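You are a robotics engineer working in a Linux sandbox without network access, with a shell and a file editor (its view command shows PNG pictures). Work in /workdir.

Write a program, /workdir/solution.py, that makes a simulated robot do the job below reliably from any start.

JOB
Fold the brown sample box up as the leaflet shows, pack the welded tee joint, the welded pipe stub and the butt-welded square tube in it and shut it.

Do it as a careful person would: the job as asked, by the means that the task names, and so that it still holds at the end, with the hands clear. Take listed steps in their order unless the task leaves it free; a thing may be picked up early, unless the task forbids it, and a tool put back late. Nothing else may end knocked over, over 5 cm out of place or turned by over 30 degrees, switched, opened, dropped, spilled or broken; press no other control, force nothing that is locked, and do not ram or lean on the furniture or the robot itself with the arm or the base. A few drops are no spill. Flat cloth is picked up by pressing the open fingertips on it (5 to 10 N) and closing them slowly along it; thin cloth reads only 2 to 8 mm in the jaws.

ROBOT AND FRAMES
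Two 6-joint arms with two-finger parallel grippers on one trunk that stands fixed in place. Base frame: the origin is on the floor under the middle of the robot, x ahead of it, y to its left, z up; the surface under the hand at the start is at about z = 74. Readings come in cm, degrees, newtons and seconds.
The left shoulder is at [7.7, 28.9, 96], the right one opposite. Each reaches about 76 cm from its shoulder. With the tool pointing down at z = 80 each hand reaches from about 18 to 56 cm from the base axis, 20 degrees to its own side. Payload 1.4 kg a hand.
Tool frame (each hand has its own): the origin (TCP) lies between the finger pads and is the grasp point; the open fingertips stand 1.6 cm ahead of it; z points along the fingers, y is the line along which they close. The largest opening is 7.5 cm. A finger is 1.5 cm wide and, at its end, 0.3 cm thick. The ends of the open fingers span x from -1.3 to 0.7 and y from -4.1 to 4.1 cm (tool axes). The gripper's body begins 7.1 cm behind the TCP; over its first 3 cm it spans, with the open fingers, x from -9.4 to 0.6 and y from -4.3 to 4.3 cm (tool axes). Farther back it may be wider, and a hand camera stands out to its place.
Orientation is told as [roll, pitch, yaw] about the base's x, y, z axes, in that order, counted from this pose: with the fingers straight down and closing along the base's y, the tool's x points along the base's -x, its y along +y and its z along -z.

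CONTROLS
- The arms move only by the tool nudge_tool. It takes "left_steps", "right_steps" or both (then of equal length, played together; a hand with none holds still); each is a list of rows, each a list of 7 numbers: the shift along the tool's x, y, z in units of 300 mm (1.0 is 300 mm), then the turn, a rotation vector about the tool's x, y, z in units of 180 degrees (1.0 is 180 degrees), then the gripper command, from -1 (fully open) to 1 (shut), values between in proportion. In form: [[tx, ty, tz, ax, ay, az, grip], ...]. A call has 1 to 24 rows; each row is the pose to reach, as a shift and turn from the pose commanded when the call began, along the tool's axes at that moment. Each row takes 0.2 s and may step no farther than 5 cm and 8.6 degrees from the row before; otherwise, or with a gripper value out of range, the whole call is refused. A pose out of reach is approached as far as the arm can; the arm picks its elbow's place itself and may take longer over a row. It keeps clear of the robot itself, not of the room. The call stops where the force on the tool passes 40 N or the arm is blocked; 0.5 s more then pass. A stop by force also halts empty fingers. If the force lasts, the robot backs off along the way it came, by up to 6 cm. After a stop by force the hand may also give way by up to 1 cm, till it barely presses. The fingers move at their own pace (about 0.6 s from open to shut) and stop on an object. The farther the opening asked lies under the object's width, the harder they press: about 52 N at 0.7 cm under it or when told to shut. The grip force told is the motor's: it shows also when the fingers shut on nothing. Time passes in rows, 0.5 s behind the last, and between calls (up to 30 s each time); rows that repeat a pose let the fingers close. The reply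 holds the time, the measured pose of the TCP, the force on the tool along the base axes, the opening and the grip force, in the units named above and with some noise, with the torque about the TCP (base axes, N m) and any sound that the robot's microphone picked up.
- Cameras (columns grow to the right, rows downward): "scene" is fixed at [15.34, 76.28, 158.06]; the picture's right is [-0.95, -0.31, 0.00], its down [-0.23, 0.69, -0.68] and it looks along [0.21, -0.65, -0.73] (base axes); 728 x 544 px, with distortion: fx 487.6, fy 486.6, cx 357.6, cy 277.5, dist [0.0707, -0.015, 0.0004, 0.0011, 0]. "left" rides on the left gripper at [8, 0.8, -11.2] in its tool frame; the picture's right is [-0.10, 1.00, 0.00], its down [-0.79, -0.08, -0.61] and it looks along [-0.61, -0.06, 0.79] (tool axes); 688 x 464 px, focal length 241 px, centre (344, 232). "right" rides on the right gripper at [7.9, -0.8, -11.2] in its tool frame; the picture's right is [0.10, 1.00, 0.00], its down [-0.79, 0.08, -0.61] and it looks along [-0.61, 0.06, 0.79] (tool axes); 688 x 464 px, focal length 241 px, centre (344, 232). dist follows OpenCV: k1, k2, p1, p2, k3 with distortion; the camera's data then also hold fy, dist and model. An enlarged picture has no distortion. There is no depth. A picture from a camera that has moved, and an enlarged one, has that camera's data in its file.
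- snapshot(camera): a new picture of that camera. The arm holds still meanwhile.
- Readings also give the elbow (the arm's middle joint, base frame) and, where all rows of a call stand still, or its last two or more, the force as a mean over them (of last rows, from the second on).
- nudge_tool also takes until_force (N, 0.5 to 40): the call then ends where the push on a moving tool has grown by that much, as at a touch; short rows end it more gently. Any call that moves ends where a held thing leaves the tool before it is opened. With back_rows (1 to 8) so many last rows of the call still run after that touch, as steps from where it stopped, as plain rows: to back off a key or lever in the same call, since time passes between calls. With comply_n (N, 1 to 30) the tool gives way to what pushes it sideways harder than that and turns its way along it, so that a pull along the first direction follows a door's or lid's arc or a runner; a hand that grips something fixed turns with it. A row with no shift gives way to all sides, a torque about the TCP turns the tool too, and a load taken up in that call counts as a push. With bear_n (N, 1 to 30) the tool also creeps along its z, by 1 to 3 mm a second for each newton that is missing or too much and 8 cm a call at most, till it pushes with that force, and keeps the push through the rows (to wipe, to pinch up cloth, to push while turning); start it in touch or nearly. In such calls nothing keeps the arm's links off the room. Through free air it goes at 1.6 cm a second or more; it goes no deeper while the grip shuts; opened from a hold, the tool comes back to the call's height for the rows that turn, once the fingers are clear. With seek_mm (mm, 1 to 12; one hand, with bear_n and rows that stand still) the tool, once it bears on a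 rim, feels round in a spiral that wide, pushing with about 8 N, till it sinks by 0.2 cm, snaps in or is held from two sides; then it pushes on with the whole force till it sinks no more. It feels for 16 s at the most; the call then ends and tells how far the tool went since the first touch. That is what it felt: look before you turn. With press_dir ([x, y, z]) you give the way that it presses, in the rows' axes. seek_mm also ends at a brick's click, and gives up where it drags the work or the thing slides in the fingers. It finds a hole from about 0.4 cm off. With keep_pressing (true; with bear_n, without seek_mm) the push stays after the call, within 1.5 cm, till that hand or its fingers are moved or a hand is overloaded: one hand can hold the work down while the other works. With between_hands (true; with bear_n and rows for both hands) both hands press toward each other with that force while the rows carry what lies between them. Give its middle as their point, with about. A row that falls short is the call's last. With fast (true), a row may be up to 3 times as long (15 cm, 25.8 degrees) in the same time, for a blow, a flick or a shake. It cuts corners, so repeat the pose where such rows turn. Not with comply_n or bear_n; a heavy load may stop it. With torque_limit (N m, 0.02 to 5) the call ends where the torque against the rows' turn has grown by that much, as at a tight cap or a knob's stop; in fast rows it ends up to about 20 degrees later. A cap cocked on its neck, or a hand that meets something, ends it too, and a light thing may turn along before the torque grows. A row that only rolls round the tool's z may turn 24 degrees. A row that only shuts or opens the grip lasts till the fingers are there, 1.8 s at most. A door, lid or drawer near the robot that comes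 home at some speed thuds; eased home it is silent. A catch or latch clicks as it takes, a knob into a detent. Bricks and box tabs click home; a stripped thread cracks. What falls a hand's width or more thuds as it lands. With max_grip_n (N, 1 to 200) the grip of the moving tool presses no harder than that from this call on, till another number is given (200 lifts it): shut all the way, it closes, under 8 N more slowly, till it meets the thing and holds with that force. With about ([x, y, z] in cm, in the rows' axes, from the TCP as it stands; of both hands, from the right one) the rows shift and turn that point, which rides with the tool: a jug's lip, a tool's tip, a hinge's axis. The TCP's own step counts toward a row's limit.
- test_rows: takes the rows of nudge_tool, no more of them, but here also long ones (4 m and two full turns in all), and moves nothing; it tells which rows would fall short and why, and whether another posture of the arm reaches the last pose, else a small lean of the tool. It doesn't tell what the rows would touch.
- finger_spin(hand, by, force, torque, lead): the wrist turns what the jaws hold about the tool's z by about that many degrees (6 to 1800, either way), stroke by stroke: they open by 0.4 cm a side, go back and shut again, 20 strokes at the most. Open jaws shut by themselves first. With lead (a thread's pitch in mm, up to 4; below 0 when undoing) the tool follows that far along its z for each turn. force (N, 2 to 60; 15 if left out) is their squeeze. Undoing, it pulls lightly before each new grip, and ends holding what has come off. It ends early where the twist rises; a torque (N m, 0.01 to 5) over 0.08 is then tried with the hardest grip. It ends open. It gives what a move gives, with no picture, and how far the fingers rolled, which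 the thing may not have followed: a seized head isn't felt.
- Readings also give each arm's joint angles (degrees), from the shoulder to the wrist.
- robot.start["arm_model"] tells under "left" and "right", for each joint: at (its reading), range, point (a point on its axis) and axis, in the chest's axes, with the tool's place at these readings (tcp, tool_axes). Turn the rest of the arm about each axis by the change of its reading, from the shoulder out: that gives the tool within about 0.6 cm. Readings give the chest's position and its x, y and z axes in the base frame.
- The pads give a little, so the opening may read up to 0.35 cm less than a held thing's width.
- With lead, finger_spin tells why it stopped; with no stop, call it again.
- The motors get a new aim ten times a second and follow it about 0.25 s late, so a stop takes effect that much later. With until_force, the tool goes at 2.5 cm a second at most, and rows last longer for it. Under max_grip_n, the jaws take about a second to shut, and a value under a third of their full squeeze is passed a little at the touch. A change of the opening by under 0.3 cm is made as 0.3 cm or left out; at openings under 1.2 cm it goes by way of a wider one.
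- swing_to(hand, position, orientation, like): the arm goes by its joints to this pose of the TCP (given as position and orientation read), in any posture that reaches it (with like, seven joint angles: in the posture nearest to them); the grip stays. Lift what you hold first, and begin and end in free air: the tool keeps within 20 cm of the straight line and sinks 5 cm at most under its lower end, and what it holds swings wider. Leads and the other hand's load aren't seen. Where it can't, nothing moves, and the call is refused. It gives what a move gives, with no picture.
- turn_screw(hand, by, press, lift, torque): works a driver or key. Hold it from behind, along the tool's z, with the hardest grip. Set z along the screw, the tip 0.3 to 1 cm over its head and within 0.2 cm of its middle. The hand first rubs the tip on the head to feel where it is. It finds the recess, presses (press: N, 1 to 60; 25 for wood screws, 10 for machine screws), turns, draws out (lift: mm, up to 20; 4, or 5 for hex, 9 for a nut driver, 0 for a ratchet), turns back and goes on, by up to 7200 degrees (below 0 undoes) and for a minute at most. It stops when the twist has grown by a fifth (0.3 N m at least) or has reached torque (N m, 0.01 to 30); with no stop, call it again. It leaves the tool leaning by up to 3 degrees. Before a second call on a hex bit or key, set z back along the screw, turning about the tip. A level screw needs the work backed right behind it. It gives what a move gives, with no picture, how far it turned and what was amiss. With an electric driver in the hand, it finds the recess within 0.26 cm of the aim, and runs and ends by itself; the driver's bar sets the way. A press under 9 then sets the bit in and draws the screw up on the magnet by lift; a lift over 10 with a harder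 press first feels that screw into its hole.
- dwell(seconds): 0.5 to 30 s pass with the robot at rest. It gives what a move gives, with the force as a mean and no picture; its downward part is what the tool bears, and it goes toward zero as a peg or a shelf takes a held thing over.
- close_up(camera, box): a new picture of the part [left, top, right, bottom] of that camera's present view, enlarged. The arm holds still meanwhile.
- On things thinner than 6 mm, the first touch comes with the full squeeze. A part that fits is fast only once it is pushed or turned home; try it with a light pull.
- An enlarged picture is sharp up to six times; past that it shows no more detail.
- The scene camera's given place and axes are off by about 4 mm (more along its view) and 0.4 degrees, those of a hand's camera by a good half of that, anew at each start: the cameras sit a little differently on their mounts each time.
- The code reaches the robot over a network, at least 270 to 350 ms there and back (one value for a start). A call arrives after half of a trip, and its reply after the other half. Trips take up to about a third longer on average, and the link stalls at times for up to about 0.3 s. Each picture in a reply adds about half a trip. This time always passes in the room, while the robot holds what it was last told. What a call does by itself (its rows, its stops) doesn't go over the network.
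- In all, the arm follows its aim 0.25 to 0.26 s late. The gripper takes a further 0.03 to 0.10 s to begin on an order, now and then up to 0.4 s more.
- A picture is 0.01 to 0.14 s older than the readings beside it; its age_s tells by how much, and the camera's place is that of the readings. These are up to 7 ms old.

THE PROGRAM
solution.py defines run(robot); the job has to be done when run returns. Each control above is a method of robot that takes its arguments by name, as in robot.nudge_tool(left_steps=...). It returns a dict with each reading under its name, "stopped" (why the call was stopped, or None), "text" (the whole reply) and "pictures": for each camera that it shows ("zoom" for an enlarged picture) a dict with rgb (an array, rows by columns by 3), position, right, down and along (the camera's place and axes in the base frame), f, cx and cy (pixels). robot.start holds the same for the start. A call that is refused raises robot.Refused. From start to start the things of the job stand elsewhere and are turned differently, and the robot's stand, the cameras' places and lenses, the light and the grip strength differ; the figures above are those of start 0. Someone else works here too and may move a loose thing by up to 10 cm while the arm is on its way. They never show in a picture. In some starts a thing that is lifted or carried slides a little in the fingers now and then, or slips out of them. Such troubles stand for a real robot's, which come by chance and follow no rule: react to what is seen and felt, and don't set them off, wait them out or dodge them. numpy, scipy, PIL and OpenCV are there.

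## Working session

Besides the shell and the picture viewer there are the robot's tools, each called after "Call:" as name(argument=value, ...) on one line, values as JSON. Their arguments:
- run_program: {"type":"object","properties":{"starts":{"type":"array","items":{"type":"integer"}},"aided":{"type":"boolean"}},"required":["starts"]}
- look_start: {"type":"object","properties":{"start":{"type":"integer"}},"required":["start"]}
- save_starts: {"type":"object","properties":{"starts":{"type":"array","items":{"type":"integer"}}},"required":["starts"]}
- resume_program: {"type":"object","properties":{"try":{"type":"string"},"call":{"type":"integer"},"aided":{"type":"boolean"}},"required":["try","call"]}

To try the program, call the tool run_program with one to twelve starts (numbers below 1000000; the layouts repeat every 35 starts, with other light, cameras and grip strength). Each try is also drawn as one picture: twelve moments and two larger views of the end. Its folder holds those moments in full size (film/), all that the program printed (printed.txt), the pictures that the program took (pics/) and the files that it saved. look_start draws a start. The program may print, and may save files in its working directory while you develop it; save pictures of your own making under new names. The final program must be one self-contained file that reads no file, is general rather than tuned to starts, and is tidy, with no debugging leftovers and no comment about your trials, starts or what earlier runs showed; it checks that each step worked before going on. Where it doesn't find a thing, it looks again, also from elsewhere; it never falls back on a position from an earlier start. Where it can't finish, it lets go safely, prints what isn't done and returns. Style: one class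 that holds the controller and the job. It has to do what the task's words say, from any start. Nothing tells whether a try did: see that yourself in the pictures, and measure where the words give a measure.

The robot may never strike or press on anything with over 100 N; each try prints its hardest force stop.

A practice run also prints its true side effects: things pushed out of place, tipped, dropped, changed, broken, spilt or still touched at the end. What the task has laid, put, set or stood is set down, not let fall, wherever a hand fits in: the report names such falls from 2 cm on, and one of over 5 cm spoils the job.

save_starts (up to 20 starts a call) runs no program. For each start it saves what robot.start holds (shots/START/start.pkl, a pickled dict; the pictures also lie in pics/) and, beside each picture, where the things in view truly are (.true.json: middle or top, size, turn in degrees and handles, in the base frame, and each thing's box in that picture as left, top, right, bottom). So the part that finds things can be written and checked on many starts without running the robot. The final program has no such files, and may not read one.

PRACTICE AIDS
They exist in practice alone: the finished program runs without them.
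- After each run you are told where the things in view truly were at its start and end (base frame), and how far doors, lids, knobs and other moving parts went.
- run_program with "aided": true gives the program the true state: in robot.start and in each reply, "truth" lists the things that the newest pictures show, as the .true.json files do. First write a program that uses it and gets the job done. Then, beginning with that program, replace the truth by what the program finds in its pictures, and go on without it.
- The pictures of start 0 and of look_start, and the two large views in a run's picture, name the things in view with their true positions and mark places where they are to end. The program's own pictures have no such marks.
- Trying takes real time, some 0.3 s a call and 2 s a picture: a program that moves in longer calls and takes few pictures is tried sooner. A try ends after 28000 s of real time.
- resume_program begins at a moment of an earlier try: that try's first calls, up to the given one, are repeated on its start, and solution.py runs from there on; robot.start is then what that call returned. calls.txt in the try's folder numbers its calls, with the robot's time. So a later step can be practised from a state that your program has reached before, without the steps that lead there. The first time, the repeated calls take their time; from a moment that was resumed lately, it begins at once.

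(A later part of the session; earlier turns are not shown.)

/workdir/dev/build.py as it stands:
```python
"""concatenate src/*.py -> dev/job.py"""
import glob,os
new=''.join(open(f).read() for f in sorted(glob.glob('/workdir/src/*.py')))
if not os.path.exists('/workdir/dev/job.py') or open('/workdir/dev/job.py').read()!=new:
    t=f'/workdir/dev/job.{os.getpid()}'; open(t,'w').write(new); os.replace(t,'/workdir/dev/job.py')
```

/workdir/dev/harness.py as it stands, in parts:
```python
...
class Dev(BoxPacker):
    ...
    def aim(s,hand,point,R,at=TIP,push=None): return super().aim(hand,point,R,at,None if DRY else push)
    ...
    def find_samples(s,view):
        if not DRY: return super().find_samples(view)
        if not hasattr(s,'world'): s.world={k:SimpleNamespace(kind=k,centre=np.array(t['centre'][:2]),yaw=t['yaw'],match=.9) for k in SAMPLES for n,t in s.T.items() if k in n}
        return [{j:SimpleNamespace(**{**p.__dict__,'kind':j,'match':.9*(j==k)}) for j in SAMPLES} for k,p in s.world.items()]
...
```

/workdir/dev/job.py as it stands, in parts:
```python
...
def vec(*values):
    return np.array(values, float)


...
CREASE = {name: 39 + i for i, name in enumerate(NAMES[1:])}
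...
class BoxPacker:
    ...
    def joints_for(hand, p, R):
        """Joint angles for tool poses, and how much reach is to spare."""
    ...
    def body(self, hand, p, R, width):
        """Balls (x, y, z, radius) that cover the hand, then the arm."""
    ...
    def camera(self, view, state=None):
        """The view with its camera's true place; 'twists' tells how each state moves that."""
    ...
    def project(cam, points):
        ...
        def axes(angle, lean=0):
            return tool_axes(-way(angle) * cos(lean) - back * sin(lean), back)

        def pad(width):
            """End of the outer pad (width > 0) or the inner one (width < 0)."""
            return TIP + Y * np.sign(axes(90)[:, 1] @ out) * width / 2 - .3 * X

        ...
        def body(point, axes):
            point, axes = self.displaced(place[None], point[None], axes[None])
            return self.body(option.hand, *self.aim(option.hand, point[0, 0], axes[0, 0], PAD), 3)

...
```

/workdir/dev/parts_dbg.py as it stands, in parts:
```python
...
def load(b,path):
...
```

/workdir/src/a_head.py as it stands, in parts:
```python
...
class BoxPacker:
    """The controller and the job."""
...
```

View /tmp/a.png

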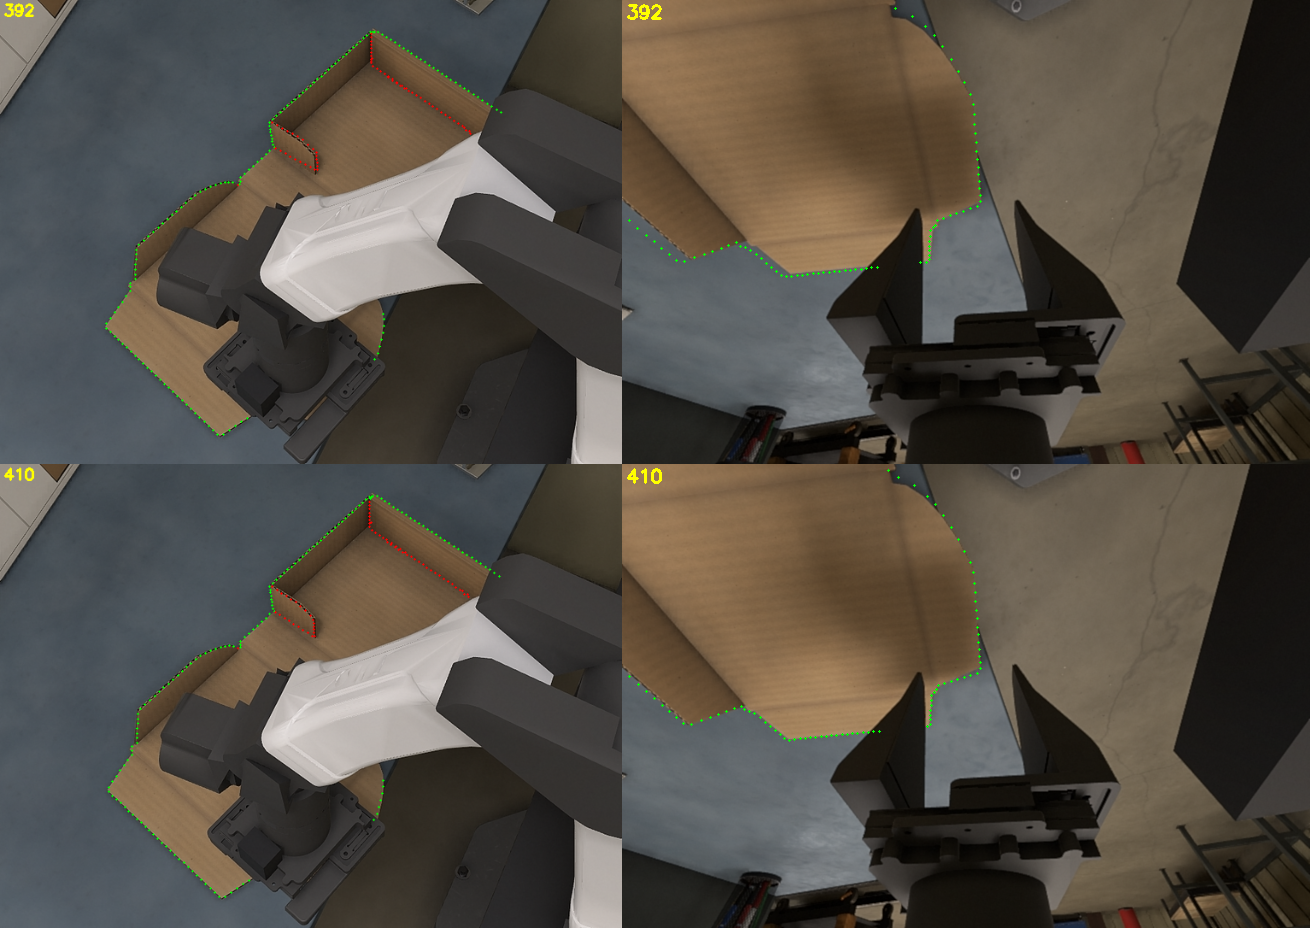

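```bash
cd /workdir; cat > /tmp/e.py <<'E'
import sys,pickle,glob; sys.path.insert(0,'/workdir/dev')
from harness import *
import harness
for s,n in ((62,314),(62,414),(39,343)):
    V,d=pickle.load(open(f'/workdir/runs/092_start{s}/view_{n:03d}.pkl','rb'))
    b=Dev.__new__(Dev); b.__dict__.update(d); b.state[CREASE['left lid wing']]=0
    flap=b.flap('left lid wing',*((-1.5,-1) if s==62 else (1.5,1)))
    pivot=flap.hinge-1.2*flap.out
    for tag,cmd in (('near',b.aim('left',pivot+1.3*Z,flap.axes(86),flap.pad(-6.35))),('down',b.aim('left',pivot,flap.axes(86),flap.pad(-6.35),-22*Z)),('close',b.aim('left',pivot,flap.axes(86),flap.pad(-3),-22*Z-5*flap.out))):
        B=b.body('left',*cmd,6.35); D=np.linalg.norm(np.maximum(0,np.maximum(vec(-15,-43,86)-B[:,:3],B[:,:3]-vec(15,43,92))),axis=1)-B[:,3]
        i=D[:-9].argmin(); print(s,n,tag,cmd[0],b.joints_for('left',*cmd)[0],i,B[i],D[i].round(1), 'xmin',(B[:-9,0]-B[:-9,3]).min().round(1))
E
python3 /tmp/e.py; grep -n "WARN\|robot's body" runs/092*/printed.txt | grep -v start62 | cut -c1-170 | head -20; ls runs/092_start62/pics | sed -n '40,60p' | tr '\n' ' '
```

```text
62 314 near [25.83 39.24 77.01] [-36.03  18.68 138.81  24.18  85.87  43.02] 51 [22.29 31.73 88.8   2.4 ] 4.9 xmin 19.5
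62 314 down [21.91 39.12 73.89] [-36.03  25.25 141.51  21.02  93.42  42.64] 51 [20.23 31.11 85.51  2.4 ] 2.9 xmin 16.7
62 314 close [27.59 39.53 73.96] [-32.77  26.08 137.53  16.24  88.34  46.54] 51 [24.15 31.35 85.44  2.4 ] 6.8 xmin 21.4
62 414 near [26.13 39.72 76.95] [-36.44  19.51 137.67  24.28  85.85  41.9 ] 51 [22.51 32.19 88.8   2.4 ] 5.1 xmin 19.9
62 414 down [22.26 39.61 73.76] [-36.44  26.09 140.33  21.04  93.4   41.53] 51 [20.48 31.57 85.49  2.4 ] 3.1 xmin 17.0
62 414 close [27.9  39.95 73.86] [-33.15  26.89 136.42  16.36  88.24  45.43] 51 [24.36 31.77 85.41  2.4 ] 7.0 xmin 21.7
39 343 near [29.26 33.26 76.26] [   1.38   14.63  146.04   19.85   88.36 -102.47] 12 [22.87 26.16 82.81  1.2 ] 7.3 xmin 21.7
39 343 down [22.57 32.08 73.27] [   1.38   21.99  149.32   22.68   83.81 -102.1 ] 34 [19.39 25.82 83.21  1.5 ] 3.7 xmin 16.7
39 343 close [30.11 31.42 73.35] [   1.97   23.26  143.43   15.27   83.07 -102.91] 34 [24.8  25.4  82.97  1.5 ] 8.8 xmin 22.5
runs/092_start39/printed.txt:241:WARN call 596 gap 8.3 joint -1 plat 3.1
runs/092_start39/printed.txt:244:WARN call 597 gap 8.1 joint -2 plat 3.1
runs/092_start39/printed.txt:247:WARN call 598 gap 8.4 joint -1 plat 3.1
runs/092_start39/printed.txt:255:WARN call 601 gap 8.3 joint -2 plat 3.9
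runs/092_start39/printed.txt:256:WARN call 602 gap 7.5 joint -9 plat 3.9
runs/092_start39/printed.txt:258:WARN call 603 gap 4.3 joint -0 plat 5.6
runs/092_start39/printed.txt:261:WARN call 605 gap 4.3 joint -0 plat 5.6
runs/092_start39/printed.txt:267:WARN call 610 gap 3.5 joint -0 plat 5.5
runs/092_start39/printed.txt:271:WARN call 611 gap 8.3 joint -2 plat 3.8
runs/092_start39/printed.txt:272:WARN call 612 gap 7.5 joint -9 plat 3.8
runs/092_start39/printed.txt:274:WARN call 613 gap 4.6 joint -0 plat 5.5
runs/092_start39/printed.txt:277:WARN call 615 gap 4.6 joint -0 plat 5.5
runs/092_start39/printed.txt:280:WARN call 617 gap 8.3 joint -2 plat 3.9
runs/092_start39/printed.txt:281:WARN call 618 gap 7.4 joint -9 plat 3.9
runs/092_start39/printed.txt:283:WARN call 619 gap 4.6 joint -0 plat 5.5
runs/092_start39/printed.txt:286:WARN call 621 gap 4.6 joint -0 plat 5.5
runs/092_start48/printed.txt:207:WARN call 591 gap 0.4 joint 38 plat 10.7
runs/092_start67/printed.txt:215:WARN call 557 gap -1.2 joint 44 plat 5.7
runs/092_start67/printed.txt:231:WARN call 573 gap 12.5 joint 18 plat 0.8
runs/092_start67/printed.txt:233:WARN call 574 gap 12.2 joint 14 plat 0.5
080_left.png 082_zoom.json 082_zoom.png 083_left.json 083_left.png 093_zoom.json 093_zoom.png 094_left.json 094_left.png 098_zoom.json 098_zoom.png 099_left.json 099_left.png 108_zoom.json 108_zoom.png 109_left.json 109_left.png 122_zoom.json 122_zoom.png 123_left.json 123_left.png 
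```

```bash
cd /workdir; awk '/MARK move the samples/{f=1} /MARK fold in the back/{f=0} f' runs/092_start39/printed.txt | cut -c1-130; awk '/NOT DONE move the samples/{f=1} /MARK fold in the back/{f=0} f' runs/092_start48/printed.txt | grep -v "closed\|choose" | cut -c1-130
```

```text
MARK move the samples aside call 41 t 69.3
[41] choose  5.08 [34.5  7.  -7. ]
[54] look [0, 0] [-2.6  1.6  8. ] BAD
[55] slid  T:  |37.6,5.4,-15
[55] choose  5.68 [ 37.28   5.19 -15.01]
[55] chose  left ('left side', -5, -1, 120) None 5.68
[64] closed w6.38 g11 F[-6  2 21] T:  |37.7,5.4,-15
[65] rolled w4.84 g0 F[-7  2 10] T: LS=16 |38.3,5.2,-15
[68] broken  T: LS=16 |38.3,5.2,-15
[73] grabbed w0.29 g13 F[-1  0  1] 1.49 T: LS=85 |38.2,5.3,-15
[75] top w0.27 g13 F[-1  0  2] T: LS=116 |39.3,4.7,-15
[80] swung  T: LS=63 |38.0,5.6,-14
[87] over w1.40 g6 F[-2  1 19] T: LS=137 LFE=-6 LBE=-6 |38.1,5.6,-14
[90] pressed  T: LS=81 |38.1,5.6,-14
[96] over w1.68 g6 F[-3  0 18] T: LS=148 LFE=-28 LBE=-28 |38.1,5.6,-15
[99] look [259, 79] [ 0.1 -0.3  0.3] LFE+13 LBE+13 BAD
[99] pressed  T: LS=88 LFE=-13 LBE=-13 |38.1,5.6,-15
[99] choose  5.28 [ 33.   7. -14.]
[104] pinched w0.21 g58 F[ 0 -1  0] T: LS=88 LFE=-13 LBE=-13 |38.3,5.6,-14
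[109] slid  T: LS=86 LFE=-13 LBE=-13 |34.3,6.9,-14
[109] choose  8.72 [ 33.73   6.75 -14.14]
[109] chose  left ('right side', 0, 1, 143) None 8.72
[117] closed w5.99 g16 F[ 5 -1 16] T: LS=86 LFE=-13 LBE=-13 |34.3,6.9,-14
STOPPED 118 stopped in row 9 (left hand): the arm was blocked (hand on something o
[118] rolled w4.82 g0 F[ 1 -1  0] T: LS=86 LFE=-13 LBE=-13 RS=8 |34.1,6.9,-14
[121] broken  T: LS=86 LFE=-13 LBE=-13 RS=8 |34.1,6.9,-14
[126] closed w6.53 g9 F[ 6 -3 19] T: LS=86 LFE=-13 LBE=-13 RS=7 |34.0,6.9,-14
STOPPED 127 stopped in row 9 (left hand): the arm was blocked (hand on something o
[127] rolled w4.64 g0 F[0 0 2] T: LS=86 LFE=-13 LBE=-13 RS=14 |32.8,7.5,-14
[130] broken  T: LS=86 LFE=-13 LBE=-13 RS=14 |32.7,7.5,-14
[135] grabbed w0.25 g20 F[ 3 -1  9] 1.75 T: LS=86 LFE=-13 LBE=-13 RS=84 |32.7,7.5,-14
[137] top w0.23 g20 F[0 2 6] T: LS=86 LFE=-13 LBE=-13 RS=141 RFE=-10 RBE=-10 |32.8,7.5,-14
[142] swung  T: LS=86 LFE=-13 LBE=-13 RS=84 |33.0,7.4,-14
MARK fold the sides up call 142 t 358.5
[142] choose  7.44 [ 32.38   7.29 -14.53]
[142] chose  right ('right front ear', 1, 80) None 7.44
[149] pinched w0.20 g58 F[2 2 1] T: LS=86 LFE=-13 LBE=-13 RS=80 |33.0,7.4,-14
[152] top w0.20 g58 F[0 0 4] T: LS=86 LFE=-13 LBE=-13 RS=81 RFE=152 |33.0,7.4,-14
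[157] ear  T: LS=86 LFE=-13 LBE=-13 RS=81 RFE=91 |33.0,7.4,-14
[157] choose  5.01 [37.5  7.   0. ]
[162] pinched w0.21 g58 F[0 0 0] T: LS=88 LFE=-13 LBE=-13 RS=81 RFE=91 |33.1,7.4,-14
[167] slid  T: LS=88 LFE=-13 LBE=-13 RS=81 RFE=91 |37.7,7.3,0
[167] choose  8.94 [37.18  7.18 -0.18]
[167] chose  left ('left front ear', 1, 87) None 8.94
[174] pinched w0.20 g58 F[0 1 1] T: LS=88 LFE=-12 LBE=-13 RS=81 RFE=90 |37.2,7.3,-1
[177] top w0.20 g58 F[ 1 -1  1] T: BW=-2 LS=88 LFE=152 LBE=-13 RS=81 RFE=90 |37.1,7.3,-1 tilt 1 z74.3
[182] look [211, 197] [-0.1 -0.2  0.3] LFE-17 RFE+7 BAD
[182] ear  T: LS=88 LFE=91 LBE=-13 RS=81 RFE=90 |37.1,7.6,-1
MARK fold in the front ears call 182 t 472.3
[182] choose  8.61 [36.56  7.64 -1.  ]
[182] chose  left ('right back ear', -1, 87) None 8.61
[187] pinched w0.21 g58 F[ 2 -1  0] T: LS=88 LFE=91 LBE=-13 RS=86 RFE=90 RBE=-2 |36.6,7.6,0
[190] top w0.22 g58 F[-2  0  5] T: LS=88 LFE=91 LBE=-13 RS=87 RFE=90 RBE=157 |36.7,7.6,-1
[195] ear  T: LS=88 LFE=91 LBE=-13 RS=84 RFE=90 RBE=94 |36.7,7.6,-1
[195] choose  6.31 [36.14  7.57 -0.9 ]
[195] chose  left ('left back ear', -1, 87) None 6.31
[200] pinched w0.20 g58 F[-1  0  1] T: LS=87 LFE=91 LBE=-12 RS=84 RFE=90 RBE=94 |36.3,7.5,-1
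[203] top w0.20 g58 F[ 1 -1  8] T: LS=89 LFE=91 LBE=156 RS=84 RFE=90 RBE=94 |36.0,7.3,-2
[208] ear  T: LS=88 LFE=91 LBE=93 RS=84 RFE=90 RBE=94 |36.0,7.3,-2
NOT DONE move the samples aside no attempt worked
[65] look [0, 0] [-5.   2.1  5. ] BAD
[66] slid  T:  |47.2,4.7,30
[77] slid  T:  |45.1,5.2,30
[88] slid  T:  |44.5,5.3,30
[88] chose  left ('left side', 5, 1, 120) None 1.2
[97] rolled w4.64 g0 F[-6  1 10] T:  |44.6,5.3,30
[100] broken  T:  |44.6,5.3,30
[106] rolled w4.94 g0 F[-2  0  8] T:  |44.6,5.3,30
[109] broken  T:  |44.6,5.3,30
[115] rolled w5.00 g0 F[ 1 -4  8] T: LS=16 |44.9,5.5,30
[118] broken  T: LS=16 |45.0,5.5,30
[123] grabbed w0.68 g11 F[-4  0  6] 2.21 T: LS=73 |45.2,5.6,30
[125] top w0.22 g50 F[-3  0  4] T: LS=119 |44.9,5.3,30
[130] swung  T: LS=65 |45.0,5.4,30
[137] over w1.38 g6 F[-4 -4 19] T: LS=137 LFE=-6 LBE=-6 |45.1,5.5,30
[140] pressed  T: LS=81 |45.3,5.6,30
[147] over w1.76 g6 F[-3 -2 18] T: LS=148 LFE=-28 LBE=-28 |45.5,5.8,30
[150] look [193, 104] [0.  0.1 0.3] LS-3 LFE+12 LBE+12 BAD
[150] pressed  T: LS=88 LFE=-12 LBE=-12 |45.6,5.9,30
[155] pinched w0.22 g50 F[ 0 -1  0] T: LS=88 LFE=-12 LBE=-12 |45.6,5.9,30
[160] slid  T: LS=87 LFE=-12 LBE=-12 |42.9,7.0,35
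[160] chose  left ('right side', 5, -1, 143) None 8.15
[169] rolled w4.78 g0 F[3 2 9] T: LS=87 LFE=-12 LBE=-12 RS=15 |42.9,7.0,35
[172] broken  T: LS=87 LFE=-12 LBE=-12 RS=15 |42.8,6.9,34
[177] grabbed w0.43 g12 F[ 4 -1  4] 1.12 T: LS=87 LFE=-12 LBE=-12 RS=79 |43.0,6.9,35
[179] top w0.35 g8 F[2 0 4] T: LS=87 LFE=-12 LBE=-12 RS=138 RFE=-5 RBE=-5 |42.4,6.9,34
[184] swung  T: LS=87 LFE=-12 LBE=-12 RS=82 |42.4,6.8,34
MARK fold the sides up call 184 t 429.5
[184] chose  right ('left front ear', 1, 87) None 9.0
[190] pinched w0.22 g50 F[ 0  0 -1] T: LS=87 LFE=-11 LBE=-12 RS=82 |42.4,6.8,34
[193] top w0.22 g50 F[2 1 5] T: LS=88 LFE=149 LBE=-12 RS=82 |41.8,6.9,37
[198] ear  T: LS=88 LFE=89 LBE=-12 RS=82 |41.7,6.9,36
[205] pinched w0.22 g50 F[ 1 -1  0] T: LS=87 LFE=89 LBE=-12 RS=82 |41.8,7.0,36
[210] slid  T: LS=86 LFE=89 LBE=-12 RS=82 |37.0,1.1,8
[210] chose  right ('right front ear', 1, 87) None 8.42
[217] pinched w0.22 g50 F[2 1 0] T: LS=86 LFE=89 LBE=-12 RS=86 |37.1,1.1,8
[220] top w0.22 g50 F[0 1 3] T: LS=86 LFE=89 LBE=-12 RS=87 RFE=152 |37.1,1.1,8
[225] ear  T: LS=86 LFE=89 LBE=-12 RS=83 RFE=91 |37.2,1.1,8
MARK fold in the front ears call 225 t 551.3
[225] chose  left ('right back ear', -1, 87) None 8.84
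[232] pinched w0.22 g50 F[ 2 -1  0] T: LS=86 LFE=89 LBE=-12 RS=87 RFE=91 |37.5,1.1,9
[235] top w0.22 g49 F[0 1 4] T: LS=86 LFE=89 LBE=-12 RS=88 RFE=91 RBE=156 |37.5,1.1,9
[240] ear  T: LS=86 LFE=89 LBE=-12 RS=83 RFE=91 RBE=94 |37.5,1.1,9
[240] chose  right ('left back ear', -1, 87) None 5.51
[247] pinched w0.22 g50 F[1 3 1] T: LS=87 LFE=89 LBE=-11 RS=83 RFE=91 RBE=94 |37.6,1.1,9
[250] top w0.22 g50 F[1 2 2] T: LS=92 LFE=89 LBE=145 RS=83 RFE=90 RBE=94 |35.6,-0.7,-3 tilt 4 z74.6
[255] look [0, 0] [ 1.9  2.3 11.8] LBE+26 RBE+6 BAD
[256] ear  T: LS=89 LFE=89 LBE=84 RS=83 RFE=90 RBE=94 |35.5,-1.1,-3
```

```bash
cd /workdir; cutT(){ sed -E 's/T: .*\|/|/' | cut -c1-140; }; for s in 62 48 39 67; do echo == $s; awk '/move the samples aside (call|no)/{exit} {print}' runs/092_start$s/printed.txt | cutT;  echo ...; awk '/raise the back wall (call|no)/{f=1} /pack the samples (call|no)/{f=0} f' runs/092_start$s/printed.txt | cutT; done
```

```text
== 62
[13] stock  |42.6,14.8,8
[15] hover w7.50 g0 F[-2  0  0] square tube (0, 0, 0) [0.54 0.12] -1.8 0.95 |42.6,14.8,8
[19] taken w2.42 g52 F[1 0 0] [ 0.03  0.17 -0.04] |42.6,14.8,8
[24] put w2.42 g52 F[-1  0  3] [ 0.04  0.13 -0.06] |42.6,14.8,8
[27] placed  square tube seen [44.1, -29.9, 75.2]0 |42.6,14.8,8
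...
MARK raise the back wall call 513 t 1258.5
[513] choose  0.58 [30.  7. -7.]
[519] pinched w0.22 g52 F[0 0 0] |28.9,12.1,-14 tilt 1 z74.3
[524] slid  |29.6,7.4,-7
[524] choose  4.36 [29.44  7.06 -7.7 ]
[524] chose  right (-1, 0) None 4.36
[528] hover w7.47 g0 F[ 1 -1  0] tee joint (180, 0, 0) [ 0.15 -0.2 ] -1.2 0.84 |29.6,7.4,-7
[532] taken w0.40 g52 F[1 1 0] [0.07 0.02 0.03] |29.6,7.4,-7
[539] put w0.40 g53 F[-1 -1  3] [-0.05  0.17  0.26] |29.6,7.4,-7
[542] placed  tee joint seen [23.9, 8.1, 75.6]0 |29.6,7.4,-7
pack the samples: the square tube is out of reach
pack the samples: the square tube is out of reach
pack the samples: the square tube is out of reach
pack the samples: the square tube is out of reach
== 48
[7] stock  |52.3,3.7,29
[9] hover w7.51 g0 F[-2  0  0] square tube (0, 0, -30) [ 0.22 -1.16] 1.2 0.92 |52.3,3.7,29
[13] taken w0.00 g34 F[ 0 -1  3] [ 0.91 -0.05  1.51] |52.3,3.7,29
move the samples aside: the square tube was missed
[22] hover w7.45 g0 F[-2  0 -2] square tube (0, 0, -30) [-0.21  0.17] -2.4 0.9 |52.3,3.7,29
[26] taken w2.40 g50 F[-1 -1  5] [ 0.46 -0.01  1.19] |52.3,3.7,29
[31] put w2.38 g50 F[-2  0  6] [0.01 0.09 2.04] |52.3,3.7,29
[34] placed  square tube NOT SEEN [42.8, -30.1, 75.5]89 |52.3,3.7,29
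move the samples aside: the square tube is not where it was
[48] stock  |52.3,3.7,29
move the samples aside: the tee joint is not where it was
...
MARK raise the back wall call 543 t 1352.9
[552] stock  |36.2,3.5,-22
[554] hover w7.45 g0 F[-1  1  1] tee joint (180, 0, 0) [ 1.32 -2.22] 70.2 0.47 |36.2,3.5,-22
pack the samples: the tee joint is not where it was
[568] stock  |36.2,3.5,-22
[570] hover w7.45 g0 F[-1  1  1] tee joint (180, 0, 0) [ 1.56 -2.32] 71.4 0.47 |36.2,3.5,-22
pack the samples: the tee joint is out of reach
pack the samples: the tee joint is out of reach
pack the samples: the tee joint is out of reach
== 39
[13] stock  |39.6,5.4,-14
[15] hover w7.50 g0 F[-2  0 -1] tee joint (180, 12, 0) [ 0.31 -0.02] 0.0 0.94 |39.6,5.4,-14
[19] taken w0.42 g58 F[3 1 1] [0.08 0.09 0.15] |39.6,5.4,-14
[24] put w0.42 g58 F[0 1 3] [-0.02  0.05 -0.02] |39.6,5.4,-14
[27] placed  tee joint seen [29.4, -23.7, 75.3]0 |39.6,5.4,-14
[29] hover w7.49 g0 F[-2  0  0] square tube (180, 12, 0) [ 1.41 -0.04] 0.0 0.86 |39.6,5.4,-14
[33] taken w2.41 g58 F[ 0 -1  1] [ 0.17 -0.    0.22] |39.6,5.4,-14
[38] put w2.41 g58 F[ 0 -1  3] [ 0.09 -0.04  0.02] |39.6,5.4,-14
[41] placed  square tube seen [46.7, -33.0, 75.2]0 |39.6,5.4,-14
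...
MARK raise the back wall call 451 t 1145.0
[451] choose  7.5 [ 38.47   7.27 -13.26]
[451] chose  right (-1, 12) None 7.5
[454] hover w7.50 g0 F[0 1 1] tee joint (0, 12, 0) [-0.02 -0.34] 0.0 0.75 |38.8,7.1,-13
[458] taken w0.42 g58 F[ 0 -1  2] [-0.32  0.03  0.1 ] |38.8,7.1,-13
[466] put w0.42 g58 F[3 1 4] [-0.51  0.04  0.4 ] |38.8,7.2,-13
[469] placed  tee joint seen [33.0, 8.7, 75.6]0 |38.8,7.2,-13
[469] choose  7.5 [ 38.47   7.29 -13.21]
[469] chose  right (-1, 12) None 7.5
[472] hover w7.50 g0 F[1 1 0] pipe stub (30, 12, 0) [-0.2  -0.49] -0.0 0.97 |38.8,7.2,-13
[476] taken w2.90 g58 F[-1 -1  1] [-0.27  0.05  0.04] |38.8,7.2,-13
[480] look [170, 94] [ 0.2  0.1 -0.2] FW-3 LF+7 LLW+3 RBE+9 BAD
[484] put w2.90 g58 F[1 1 4] [-0.59  0.02  0.01] |38.8,7.2,-13
[487] placed  pipe stub NOT SEEN [38.1, 7.2, 75.6]0 |38.8,7.2,-13
[487] choose  6.0 [ 38.26   7.24 -13.  ]
[487] chose  right (-1, 24) None 6.0
[489] hover w7.50 g0 F[2 0 0] square tube (180, 24, 0) [-4.74  7.67] -0.6 0.56 |38.8,7.2,-13
[491] hover w7.50 g0 F[2 0 0] square tube (0, 24, 0) [0.41 0.14] -0.6 0.88 |38.8,7.2,-13
[495] taken w2.41 g58 F[1 0 1] [-0.33  0.1   0.04] |38.8,7.2,-13
[502] put w2.41 g58 F[ 0 -1  3] [-0.38  0.09  0.1 ] |38.8,7.2,-13
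[505] placed  square tube NOT SEEN [43.1, 5.4, 75.5]0 |38.8,7.2,-13
== 67
[7] stock  |47.2,19.4,-173
[9] hover w7.50 g0 F[0 0 0] pipe stub (90, 0, 0) [-0.16  0.12] 0.0 0.92 |47.2,19.4,-173
[13] taken w2.90 g51 F[0 0 1] [-0.03  0.06  0.08] |47.2,19.4,-173
[18] put w2.90 g51 F[1 0 4] [ 0.11  0.11 -0.06] |47.2,19.4,-173
[21] placed  pipe stub seen [39.6, -27.1, 75.3]0 |47.2,19.4,-173
[23] hover w7.50 g0 F[0 1 0] square tube (0, 0, -15) [ 0.07 -0.27] 0.0 0.94 |47.2,19.4,-173
[27] taken w2.39 g51 F[-3  0  2] [0.29 0.05 0.64] |47.2,19.4,-173
[32] put w2.39 g51 F[-1  0  4] [0.01 0.01 0.39] |47.2,19.4,-173
[35] placed  square tube seen [30.4, -21.3, 75.2]0 |47.2,19.4,-173
...
NOT DONE raise the back wall no attempt worked
[413] choose  5.22 [  34.5   13.  -159. ]
[416] look [0, 0] [ 1.2 -1.2 -0.6] BW+4 L-4 BAD
[417] look [144, 119] [ 0.2 -0.2 -0.1] BW+4 L-4 RFE+8 RLW+16 BAD
[419] pinched w0.21 g51 F[2 0 0] |33.6,18.5,-164 tilt 1 z74.3
[424] slid  |34.2,13.0,-158
[424] choose  9.0 [  34.44   13.04 -158.13]
[424] chose  right (1, 0) None 9.0
[428] hover w7.50 g0 F[0 0 0] square tube (180, 0, 0) [-0.19 -0.31] 0.0 0.88 |34.2,13.0,-158
[432] taken w2.39 g51 F[1 1 1] [ 0.14 -0.04  0.21] |34.2,13.6,-158 tilt 5 z74.9
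[441] put w2.39 g51 F[2 3 4] [0.04 0.16 0.35] |34.2,13.6,-158
[444] placed  square tube seen [29.1, 11.5, 75.5]0 |34.2,13.6,-158
[444] choose  4.63 [  33.    7. -145.]
[451] pinched w0.21 g51 F[-1  1  0] |34.1,13.4,-157
[456] slid  |32.8,7.0,-144
[456] choose  8.78 [  33.09    7.06 -143.95]
[456] chose  right (-1, 0) None 8.78
[460] hover w7.50 g0 F[2 0 2] tee joint (180, 0, 0) [-0.12 -0.45] -1.2 0.92 |32.8,7.0,-144
[464] taken w0.42 g52 F[ 1 -1  0] [ 0.01 -0.09  0.21] |32.4,7.5,-144
[473] put w0.42 g51 F[ 0 -2  4] [ 0.2  -0.14  0.76] |32.4,7.5,-144
[476] placed  tee joint seen [37.3, 10.8, 75.6]0 |32.4,7.5,-144
[476] choose  9.0 [  32.65    7.34 -143.03]
[476] chose  right (1, 0) None 9.0
[478] hover w7.46 g0 F[1 0 1] pipe stub (0, 0, 0) [-0.38 -0.28] -0.0 0.93 |32.4,7.5,-144
[482] taken w2.90 g51 F[1 0 2] [ 0.08 -0.04  0.17] |32.4,7.5,-144
[487] look [158, 85] [ 0.1 -0.3  0.9] BW+3 LF+17 RFE+8 BAD
[491] put w2.90 g51 F[-2 -1  4] [ 0.07 -0.02  0.36] |32.4,7.5,-144
[494] placed  pipe stub seen [32.5, 7.9, 75.6]0 |32.4,7.5,-144
```

```bash
cd /workdir; python3 - <<'E'
import cv2,numpy as np
F=['092_start62/pics/542_right','092_start48/pics/034_right','092_start48/pics/554_right','092_start39/pics/487_right','092_start39/pics/489_right','092_start39/pics/505_right']
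ims=[cv2.resize(cv2.imread(f'runs/{f}.png'),(640,432)) for f in F]
cv2.imwrite('/tmp/a.png',np.vstack([np.hstack(ims[i:i+3]) for i in (0,3)]))
E
cat dev/parts_dbg.py; cat dev/replay.py
```

```text
import sys,glob; sys.path.insert(0,'/workdir/dev')
from harness import *
def load(b,path):
    j=json.load(open(path[:-4]+'.json')); j={k:np.array(v) if isinstance(v,list) else v for k,v in j.items()}; j['rgb']=cv2.imread(path)[...,::-1]
    name=path.split('_')[-1][:-4].replace('zoom','scene')
    b.reply=dict(b.reply)
    def put(h,p,R): b.reply[h+'_position']=p; b.reply[h+'_orientation']=Rotation.from_matrix(R@DOWN).as_euler('xyz',degrees=True); b.reply[h+'_gripper_width']=7.5
    for h in HANDS: put(h,*b.pose_for(h,PARKED[h])[:2])
    if name!='scene':
        o,m=b.mount[name]; R=b.camera_axes(j)@m.T; put(name,j['position']-R@o,R)
    return b.view(name,j)
def prep(run):
    n=int(run.split('start')[1]); m=Mock(n); b=Dev(m); b.bench_edge,b.bench_end=15,-50
    t=b.T['brown sample box']; b.state[BOX]=[*t['centre'][:2],t['yaw']]
    return b
if __name__=='__main__':
  I=[]
  for a in sys.argv[1:]:
    run,k=a.split(':'); b=prep(run); v=load(b,glob.glob(f'runs/{run}/pics/{k}_*.png')[0]); cam=b.camera(v)
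    P=b.find_samples(v); print(a,[(p.kind,p.centre.round(1),round(p.match,2)) for p in P])
    st=b.steel(cam) if hasattr(b,'steel') else None
    im=v['rgb'][...,::-1]; t=cv2.applyColorMap(np.clip((v['tone']+1.3)*170,0,255).astype(np.uint8),cv2.COLORMAP_JET)*v['clear'][...,None]
    I.append(np.vstack([cv2.resize(x,(600,420)) for x in (im,t)]))
  cv2.imwrite('/tmp/a.png',np.hstack(I))
"""replay saved looks: python3 dev/replay.py RUN [N...]"""
import sys,glob; sys.path.insert(0,'/workdir/dev')
from harness import *
run=sys.argv[1]; fs=sorted(glob.glob(f'/workdir/runs/{run}*/view_*.pkl'))
if sys.argv[2:]: fs=[f for f in fs if int(f[-7:-4]) in map(int,sys.argv[2:])]
ims=[]
for f in fs:
    V,d=pickle.load(open(f,'rb')); b=Dev.__new__(Dev); b.__dict__.update(d); b.edges=b.edge_samples()
    V=[b.view(v['name'],v) for v in V]; t=time.process_time(); m=BoxPacker.track(b,V); t=time.process_time()-t; e,a=b.errors()
    print(f[-7:-4],list(map(int,m)),f'{t:.1f}s',np.round(e,1),*[f'{SHORT[n]}{x:+.0f}' for n,x in a.items() if abs(x)>2.5])
    ims.append(np.hstack([cv2.resize(i,(i.shape[1]*464//i.shape[0],464)) for i in (b.overlay(v,f[-7:-4]) for v in V)]))
w=max(x.shape[1] for x in ims[-3:]); cv2.imwrite('/tmp/a.png',np.vstack([np.pad(x,((0,0),(0,w-x.shape[1]),(0,0))) for x in ims[-3:]]))[ WARN:0@0.010] global loadsave.cpp:275 findDecoder imread_('runs/092_start62/pics/542_right.png'): can't open/read file: check file path/integrity
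Traceback (most recent call last):
  File "<stdin>", line 3, in <module>
cv2.error: OpenCV(4.12.0) /io/opencv/modules/imgproc/src/resize.cpp:4208: error: (-215:Assertion failed) !ssize.empty() in function 'resize'
```

View /tmp/a.png

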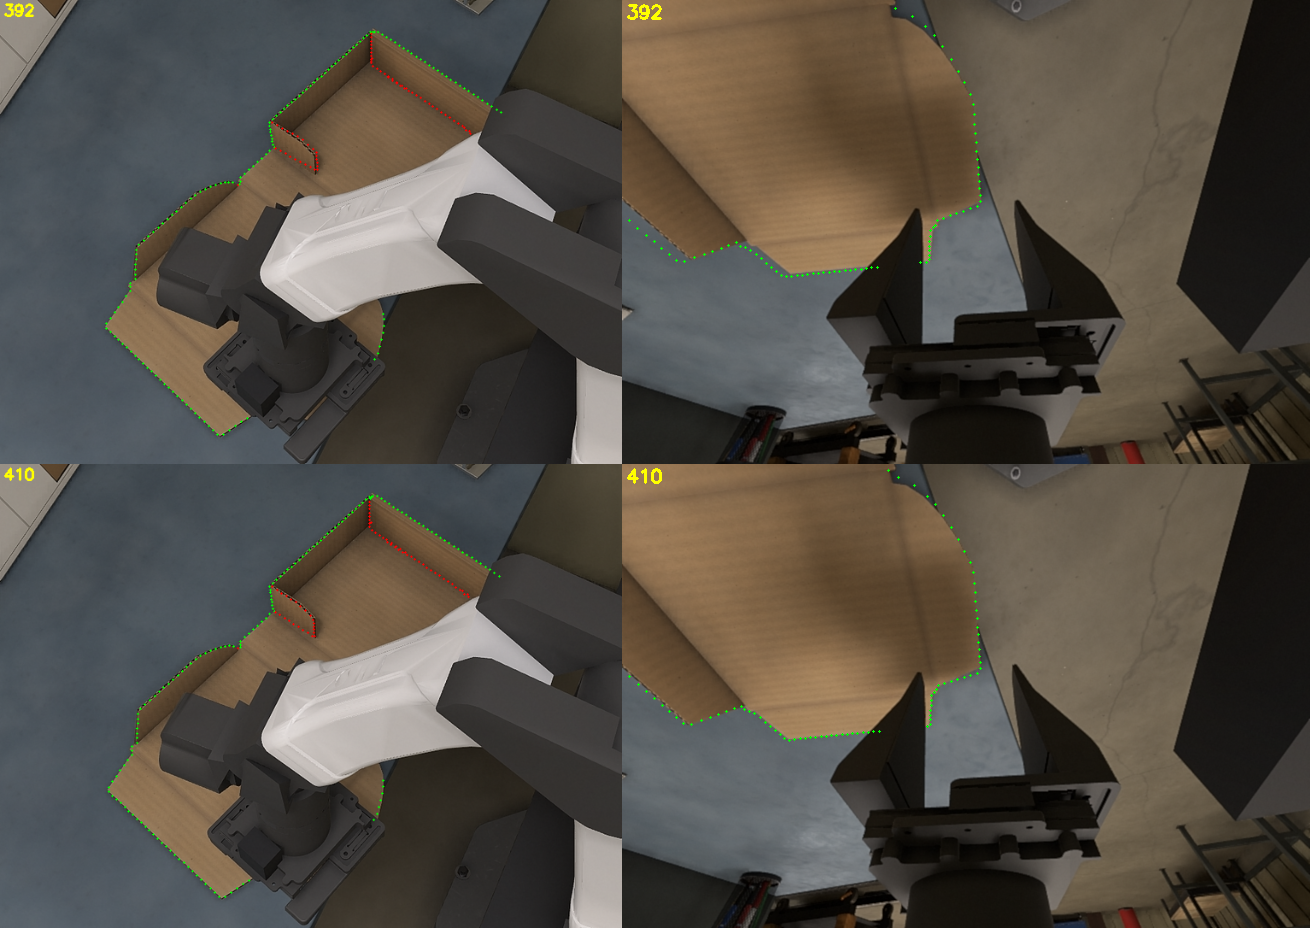

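```bash
cd /workdir; for s in 62 48 39; do ls runs/092_start$s/pics/*.png | wc -l; ls runs/092_start$s/pics/*.png | tail -n 5 | xargs -n1 basename | tr '\n' ' '; echo; done; ls runs/092_start48/pics/*.png | head -n 24 | xargs -n1 basename | tr '\n' ' '; cat > /tmp/e.py <<'E'
import sys,pickle,glob; sys.path.insert(0,'/workdir/dev')
from harness import *
for s,n in ((62,524),(62,536),(62,545),(62,548),(48,543),(48,577)):
    fs=[f for f in sorted(glob.glob(f'/workdir/runs/092_start{s}/view_*.pkl')) if int(f[-7:-4])<=n]
    V,d=pickle.load(open(fs[-1],'rb'))
    print(s,fs[-1][-7:-4],{k:(p.centre.round(1),round(p.yaw),round(getattr(p,'match',0),2)) for k,p in d['parts'].items()},d['packed'])
E
python3 /tmp/e.py
```

```text
192
718_zoom.png 719_right.png 734_zoom.png 735_left.png 740_scene.png 
186
681_scene.png 682_zoom.png 683_left.png 684_scene.png 685_scene.png 
162
638_scene.png 659_zoom.png 660_right.png 661_scene.png 675_scene.png 
000_left.png 000_right.png 000_scene.png 005_scene.png 006_left.png 007_right.png 008_zoom.png 011_right.png 021_right.png 024_zoom.png 025_right.png 028_right.png 043_right.png 046_right.png 051_zoom.png 052_right.png 053_zoom.png 056_right.png 058_right.png 061_right.png 064_right.png 072_zoom.png 073_left.png 082_zoom.png 62 524 {'tee joint': (array([ 26.5, -19.2]), 25, np.float64(0.84)), 'pipe stub': (array([ 38.1, -20. ]), 82, np.float64(0.96)), 'square tube': (array([ 44., -30.]), 0, np.float64(0.92))} {}
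62 535 {'square tube': (array([54.7,  2.9]), 151, np.float64(0.75)), 'pipe stub': (array([ 37.9, -20.4]), -9, np.float64(0.88))} {}
62 535 {'square tube': (array([54.7,  2.9]), 151, np.float64(0.75)), 'pipe stub': (array([ 37.9, -20.4]), -9, np.float64(0.88))} {}
62 547 {'square tube': (array([26.7, 37.7]), 107, np.float64(0.76)), 'pipe stub': (array([ 37.9, -20.4]), -9, np.float64(0.88))} {'tee joint': array([-5.83,  0.21])}
48 543 {'square tube': (array([ 43.9, -29.8]), 0, np.float64(0.87)), 'pipe stub': (array([ 39.3, -34.4]), 70, np.float64(0.95))} {}
48 577 {'square tube': (array([ 44.1, -30. ]), 1, np.float64(0.86)), 'pipe stub': (array([ 39.1, -34.7]), 70, np.float64(0.94)), 'tee joint': (array([ 39.3, -28.4]), 144, np.float64(0.47))} {}
```

```bash
cd /workdir; cat > /tmp/e.py <<'E'
import sys,pickle,glob; sys.path.insert(0,'/workdir/dev')
from harness import *
def load(run,k):
    "picture k of a run, with the nearest saved state"
    path=glob.glob(f'/workdir/runs/{run}/pics/{k:03d}_*.png')[0]
    fs=sorted(glob.glob(f'/workdir/runs/{run}/view_*.pkl')); f=min(fs,key=lambda f:abs(int(f[-7:-4])*1.08-k))
    V,d=pickle.load(open(f,'rb')); b=Dev.__new__(Dev); b.__dict__.update(d)
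    import parts_dbg; return b,parts_dbg.load(b,path)
I=[]
for run,ks in (('092_start62',range(565,600)),('092_start48',range(40,66)),('092_start48',range(585,604)),('092_start39',range(505,550))):
  for k in ks:
    if not glob.glob(f'/workdir/runs/{run}/pics/{k:03d}_right.png'): continue
    b,v=load(run,k); cam=b.camera(v); P=[max(f.values(),key=lambda p:p.match) for f in BoxPacker.find_samples(b,v)]
    print(run,k,[(p.kind[:4],p.centre.round(1),round(float(p.match),2)) for p in P])
    im=v['rgb'][...,::-1].copy()
    for p in P:
        q=b.project(cam,vec(*p.centre,75)).astype(int); cv2.putText(im,f'{p.kind[:2]}{p.match:.2f}',tuple(map(int,q)),0,.7,(0,255,0),2)
    cv2.putText(im,f'{run[-2:]}:{k}',(4,24),0,.9,(0,255,255),2); I.append(cv2.resize(im,(480,324)))
I+=[0*I[0]]*(-len(I)%4); cv2.imwrite('/tmp/a.png',np.vstack([np.hstack(I[i:i+4]) for i in range(0,len(I),4)]))
E
python3 /tmp/e.py
```

```text
092_start62 579 [('tee ', array([ 26.7, -19.4]), 0.84), ('pipe', array([ 37.7, -20.3]), 0.89), ('tee ', array([37.9, 13.2]), 0.74), ('squa', array([54.3,  3.1]), 0.75)]
092_start62 586 [('tee ', array([23.6,  9.1]), 0.6), ('squa', array([31.9, 30.4]), 0.58)]
092_start62 593 [('tee ', array([23.6,  8.2]), 0.92)]
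092_start62 598 [('pipe', array([ 38., -20.]), 0.84), ('squa', array([ 43.8, -30.2]), 0.86)]
092_start48 43 [('tee ', array([ 38.8, -28. ]), 0.49), ('pipe', array([ 39.1, -35. ]), 0.95)]
092_start48 46 [('tee ', array([ 39.3, -28.4]), 0.49), ('pipe', array([ 39.2, -35. ]), 0.95)]
092_start48 52 [('tee ', array([ 38.2, -25.9]), 0.91), ('pipe', array([ 39.5, -34.6]), 0.92), ('squa', array([ 43.3, -29.8]), 0.87)]
092_start48 56 []
092_start48 58 []
092_start48 61 [('pipe', array([ 39.3, -34.4]), 0.95), ('tee ', array([ 38. , -25.8]), 0.91), ('squa', array([ 43.9, -29.8]), 0.86)]
092_start48 64 []
092_start39 511 []
092_start39 519 [('tee ', array([32.5,  9. ]), 0.91)]
092_start39 522 [('pipe', array([ 39.1, -27.6]), 0.97), ('squa', array([ 46.1, -33.5]), 0.96)]
092_start39 530 []
092_start39 537 []
092_start39 539 [('squa', array([ 41.2, -25.9]), 0.56)]
092_start39 541 [('squa', array([ 41.6, -25.7]), 0.88)]
092_start39 548 [('squa', array([35.4,  7.5]), 0.64)]
```

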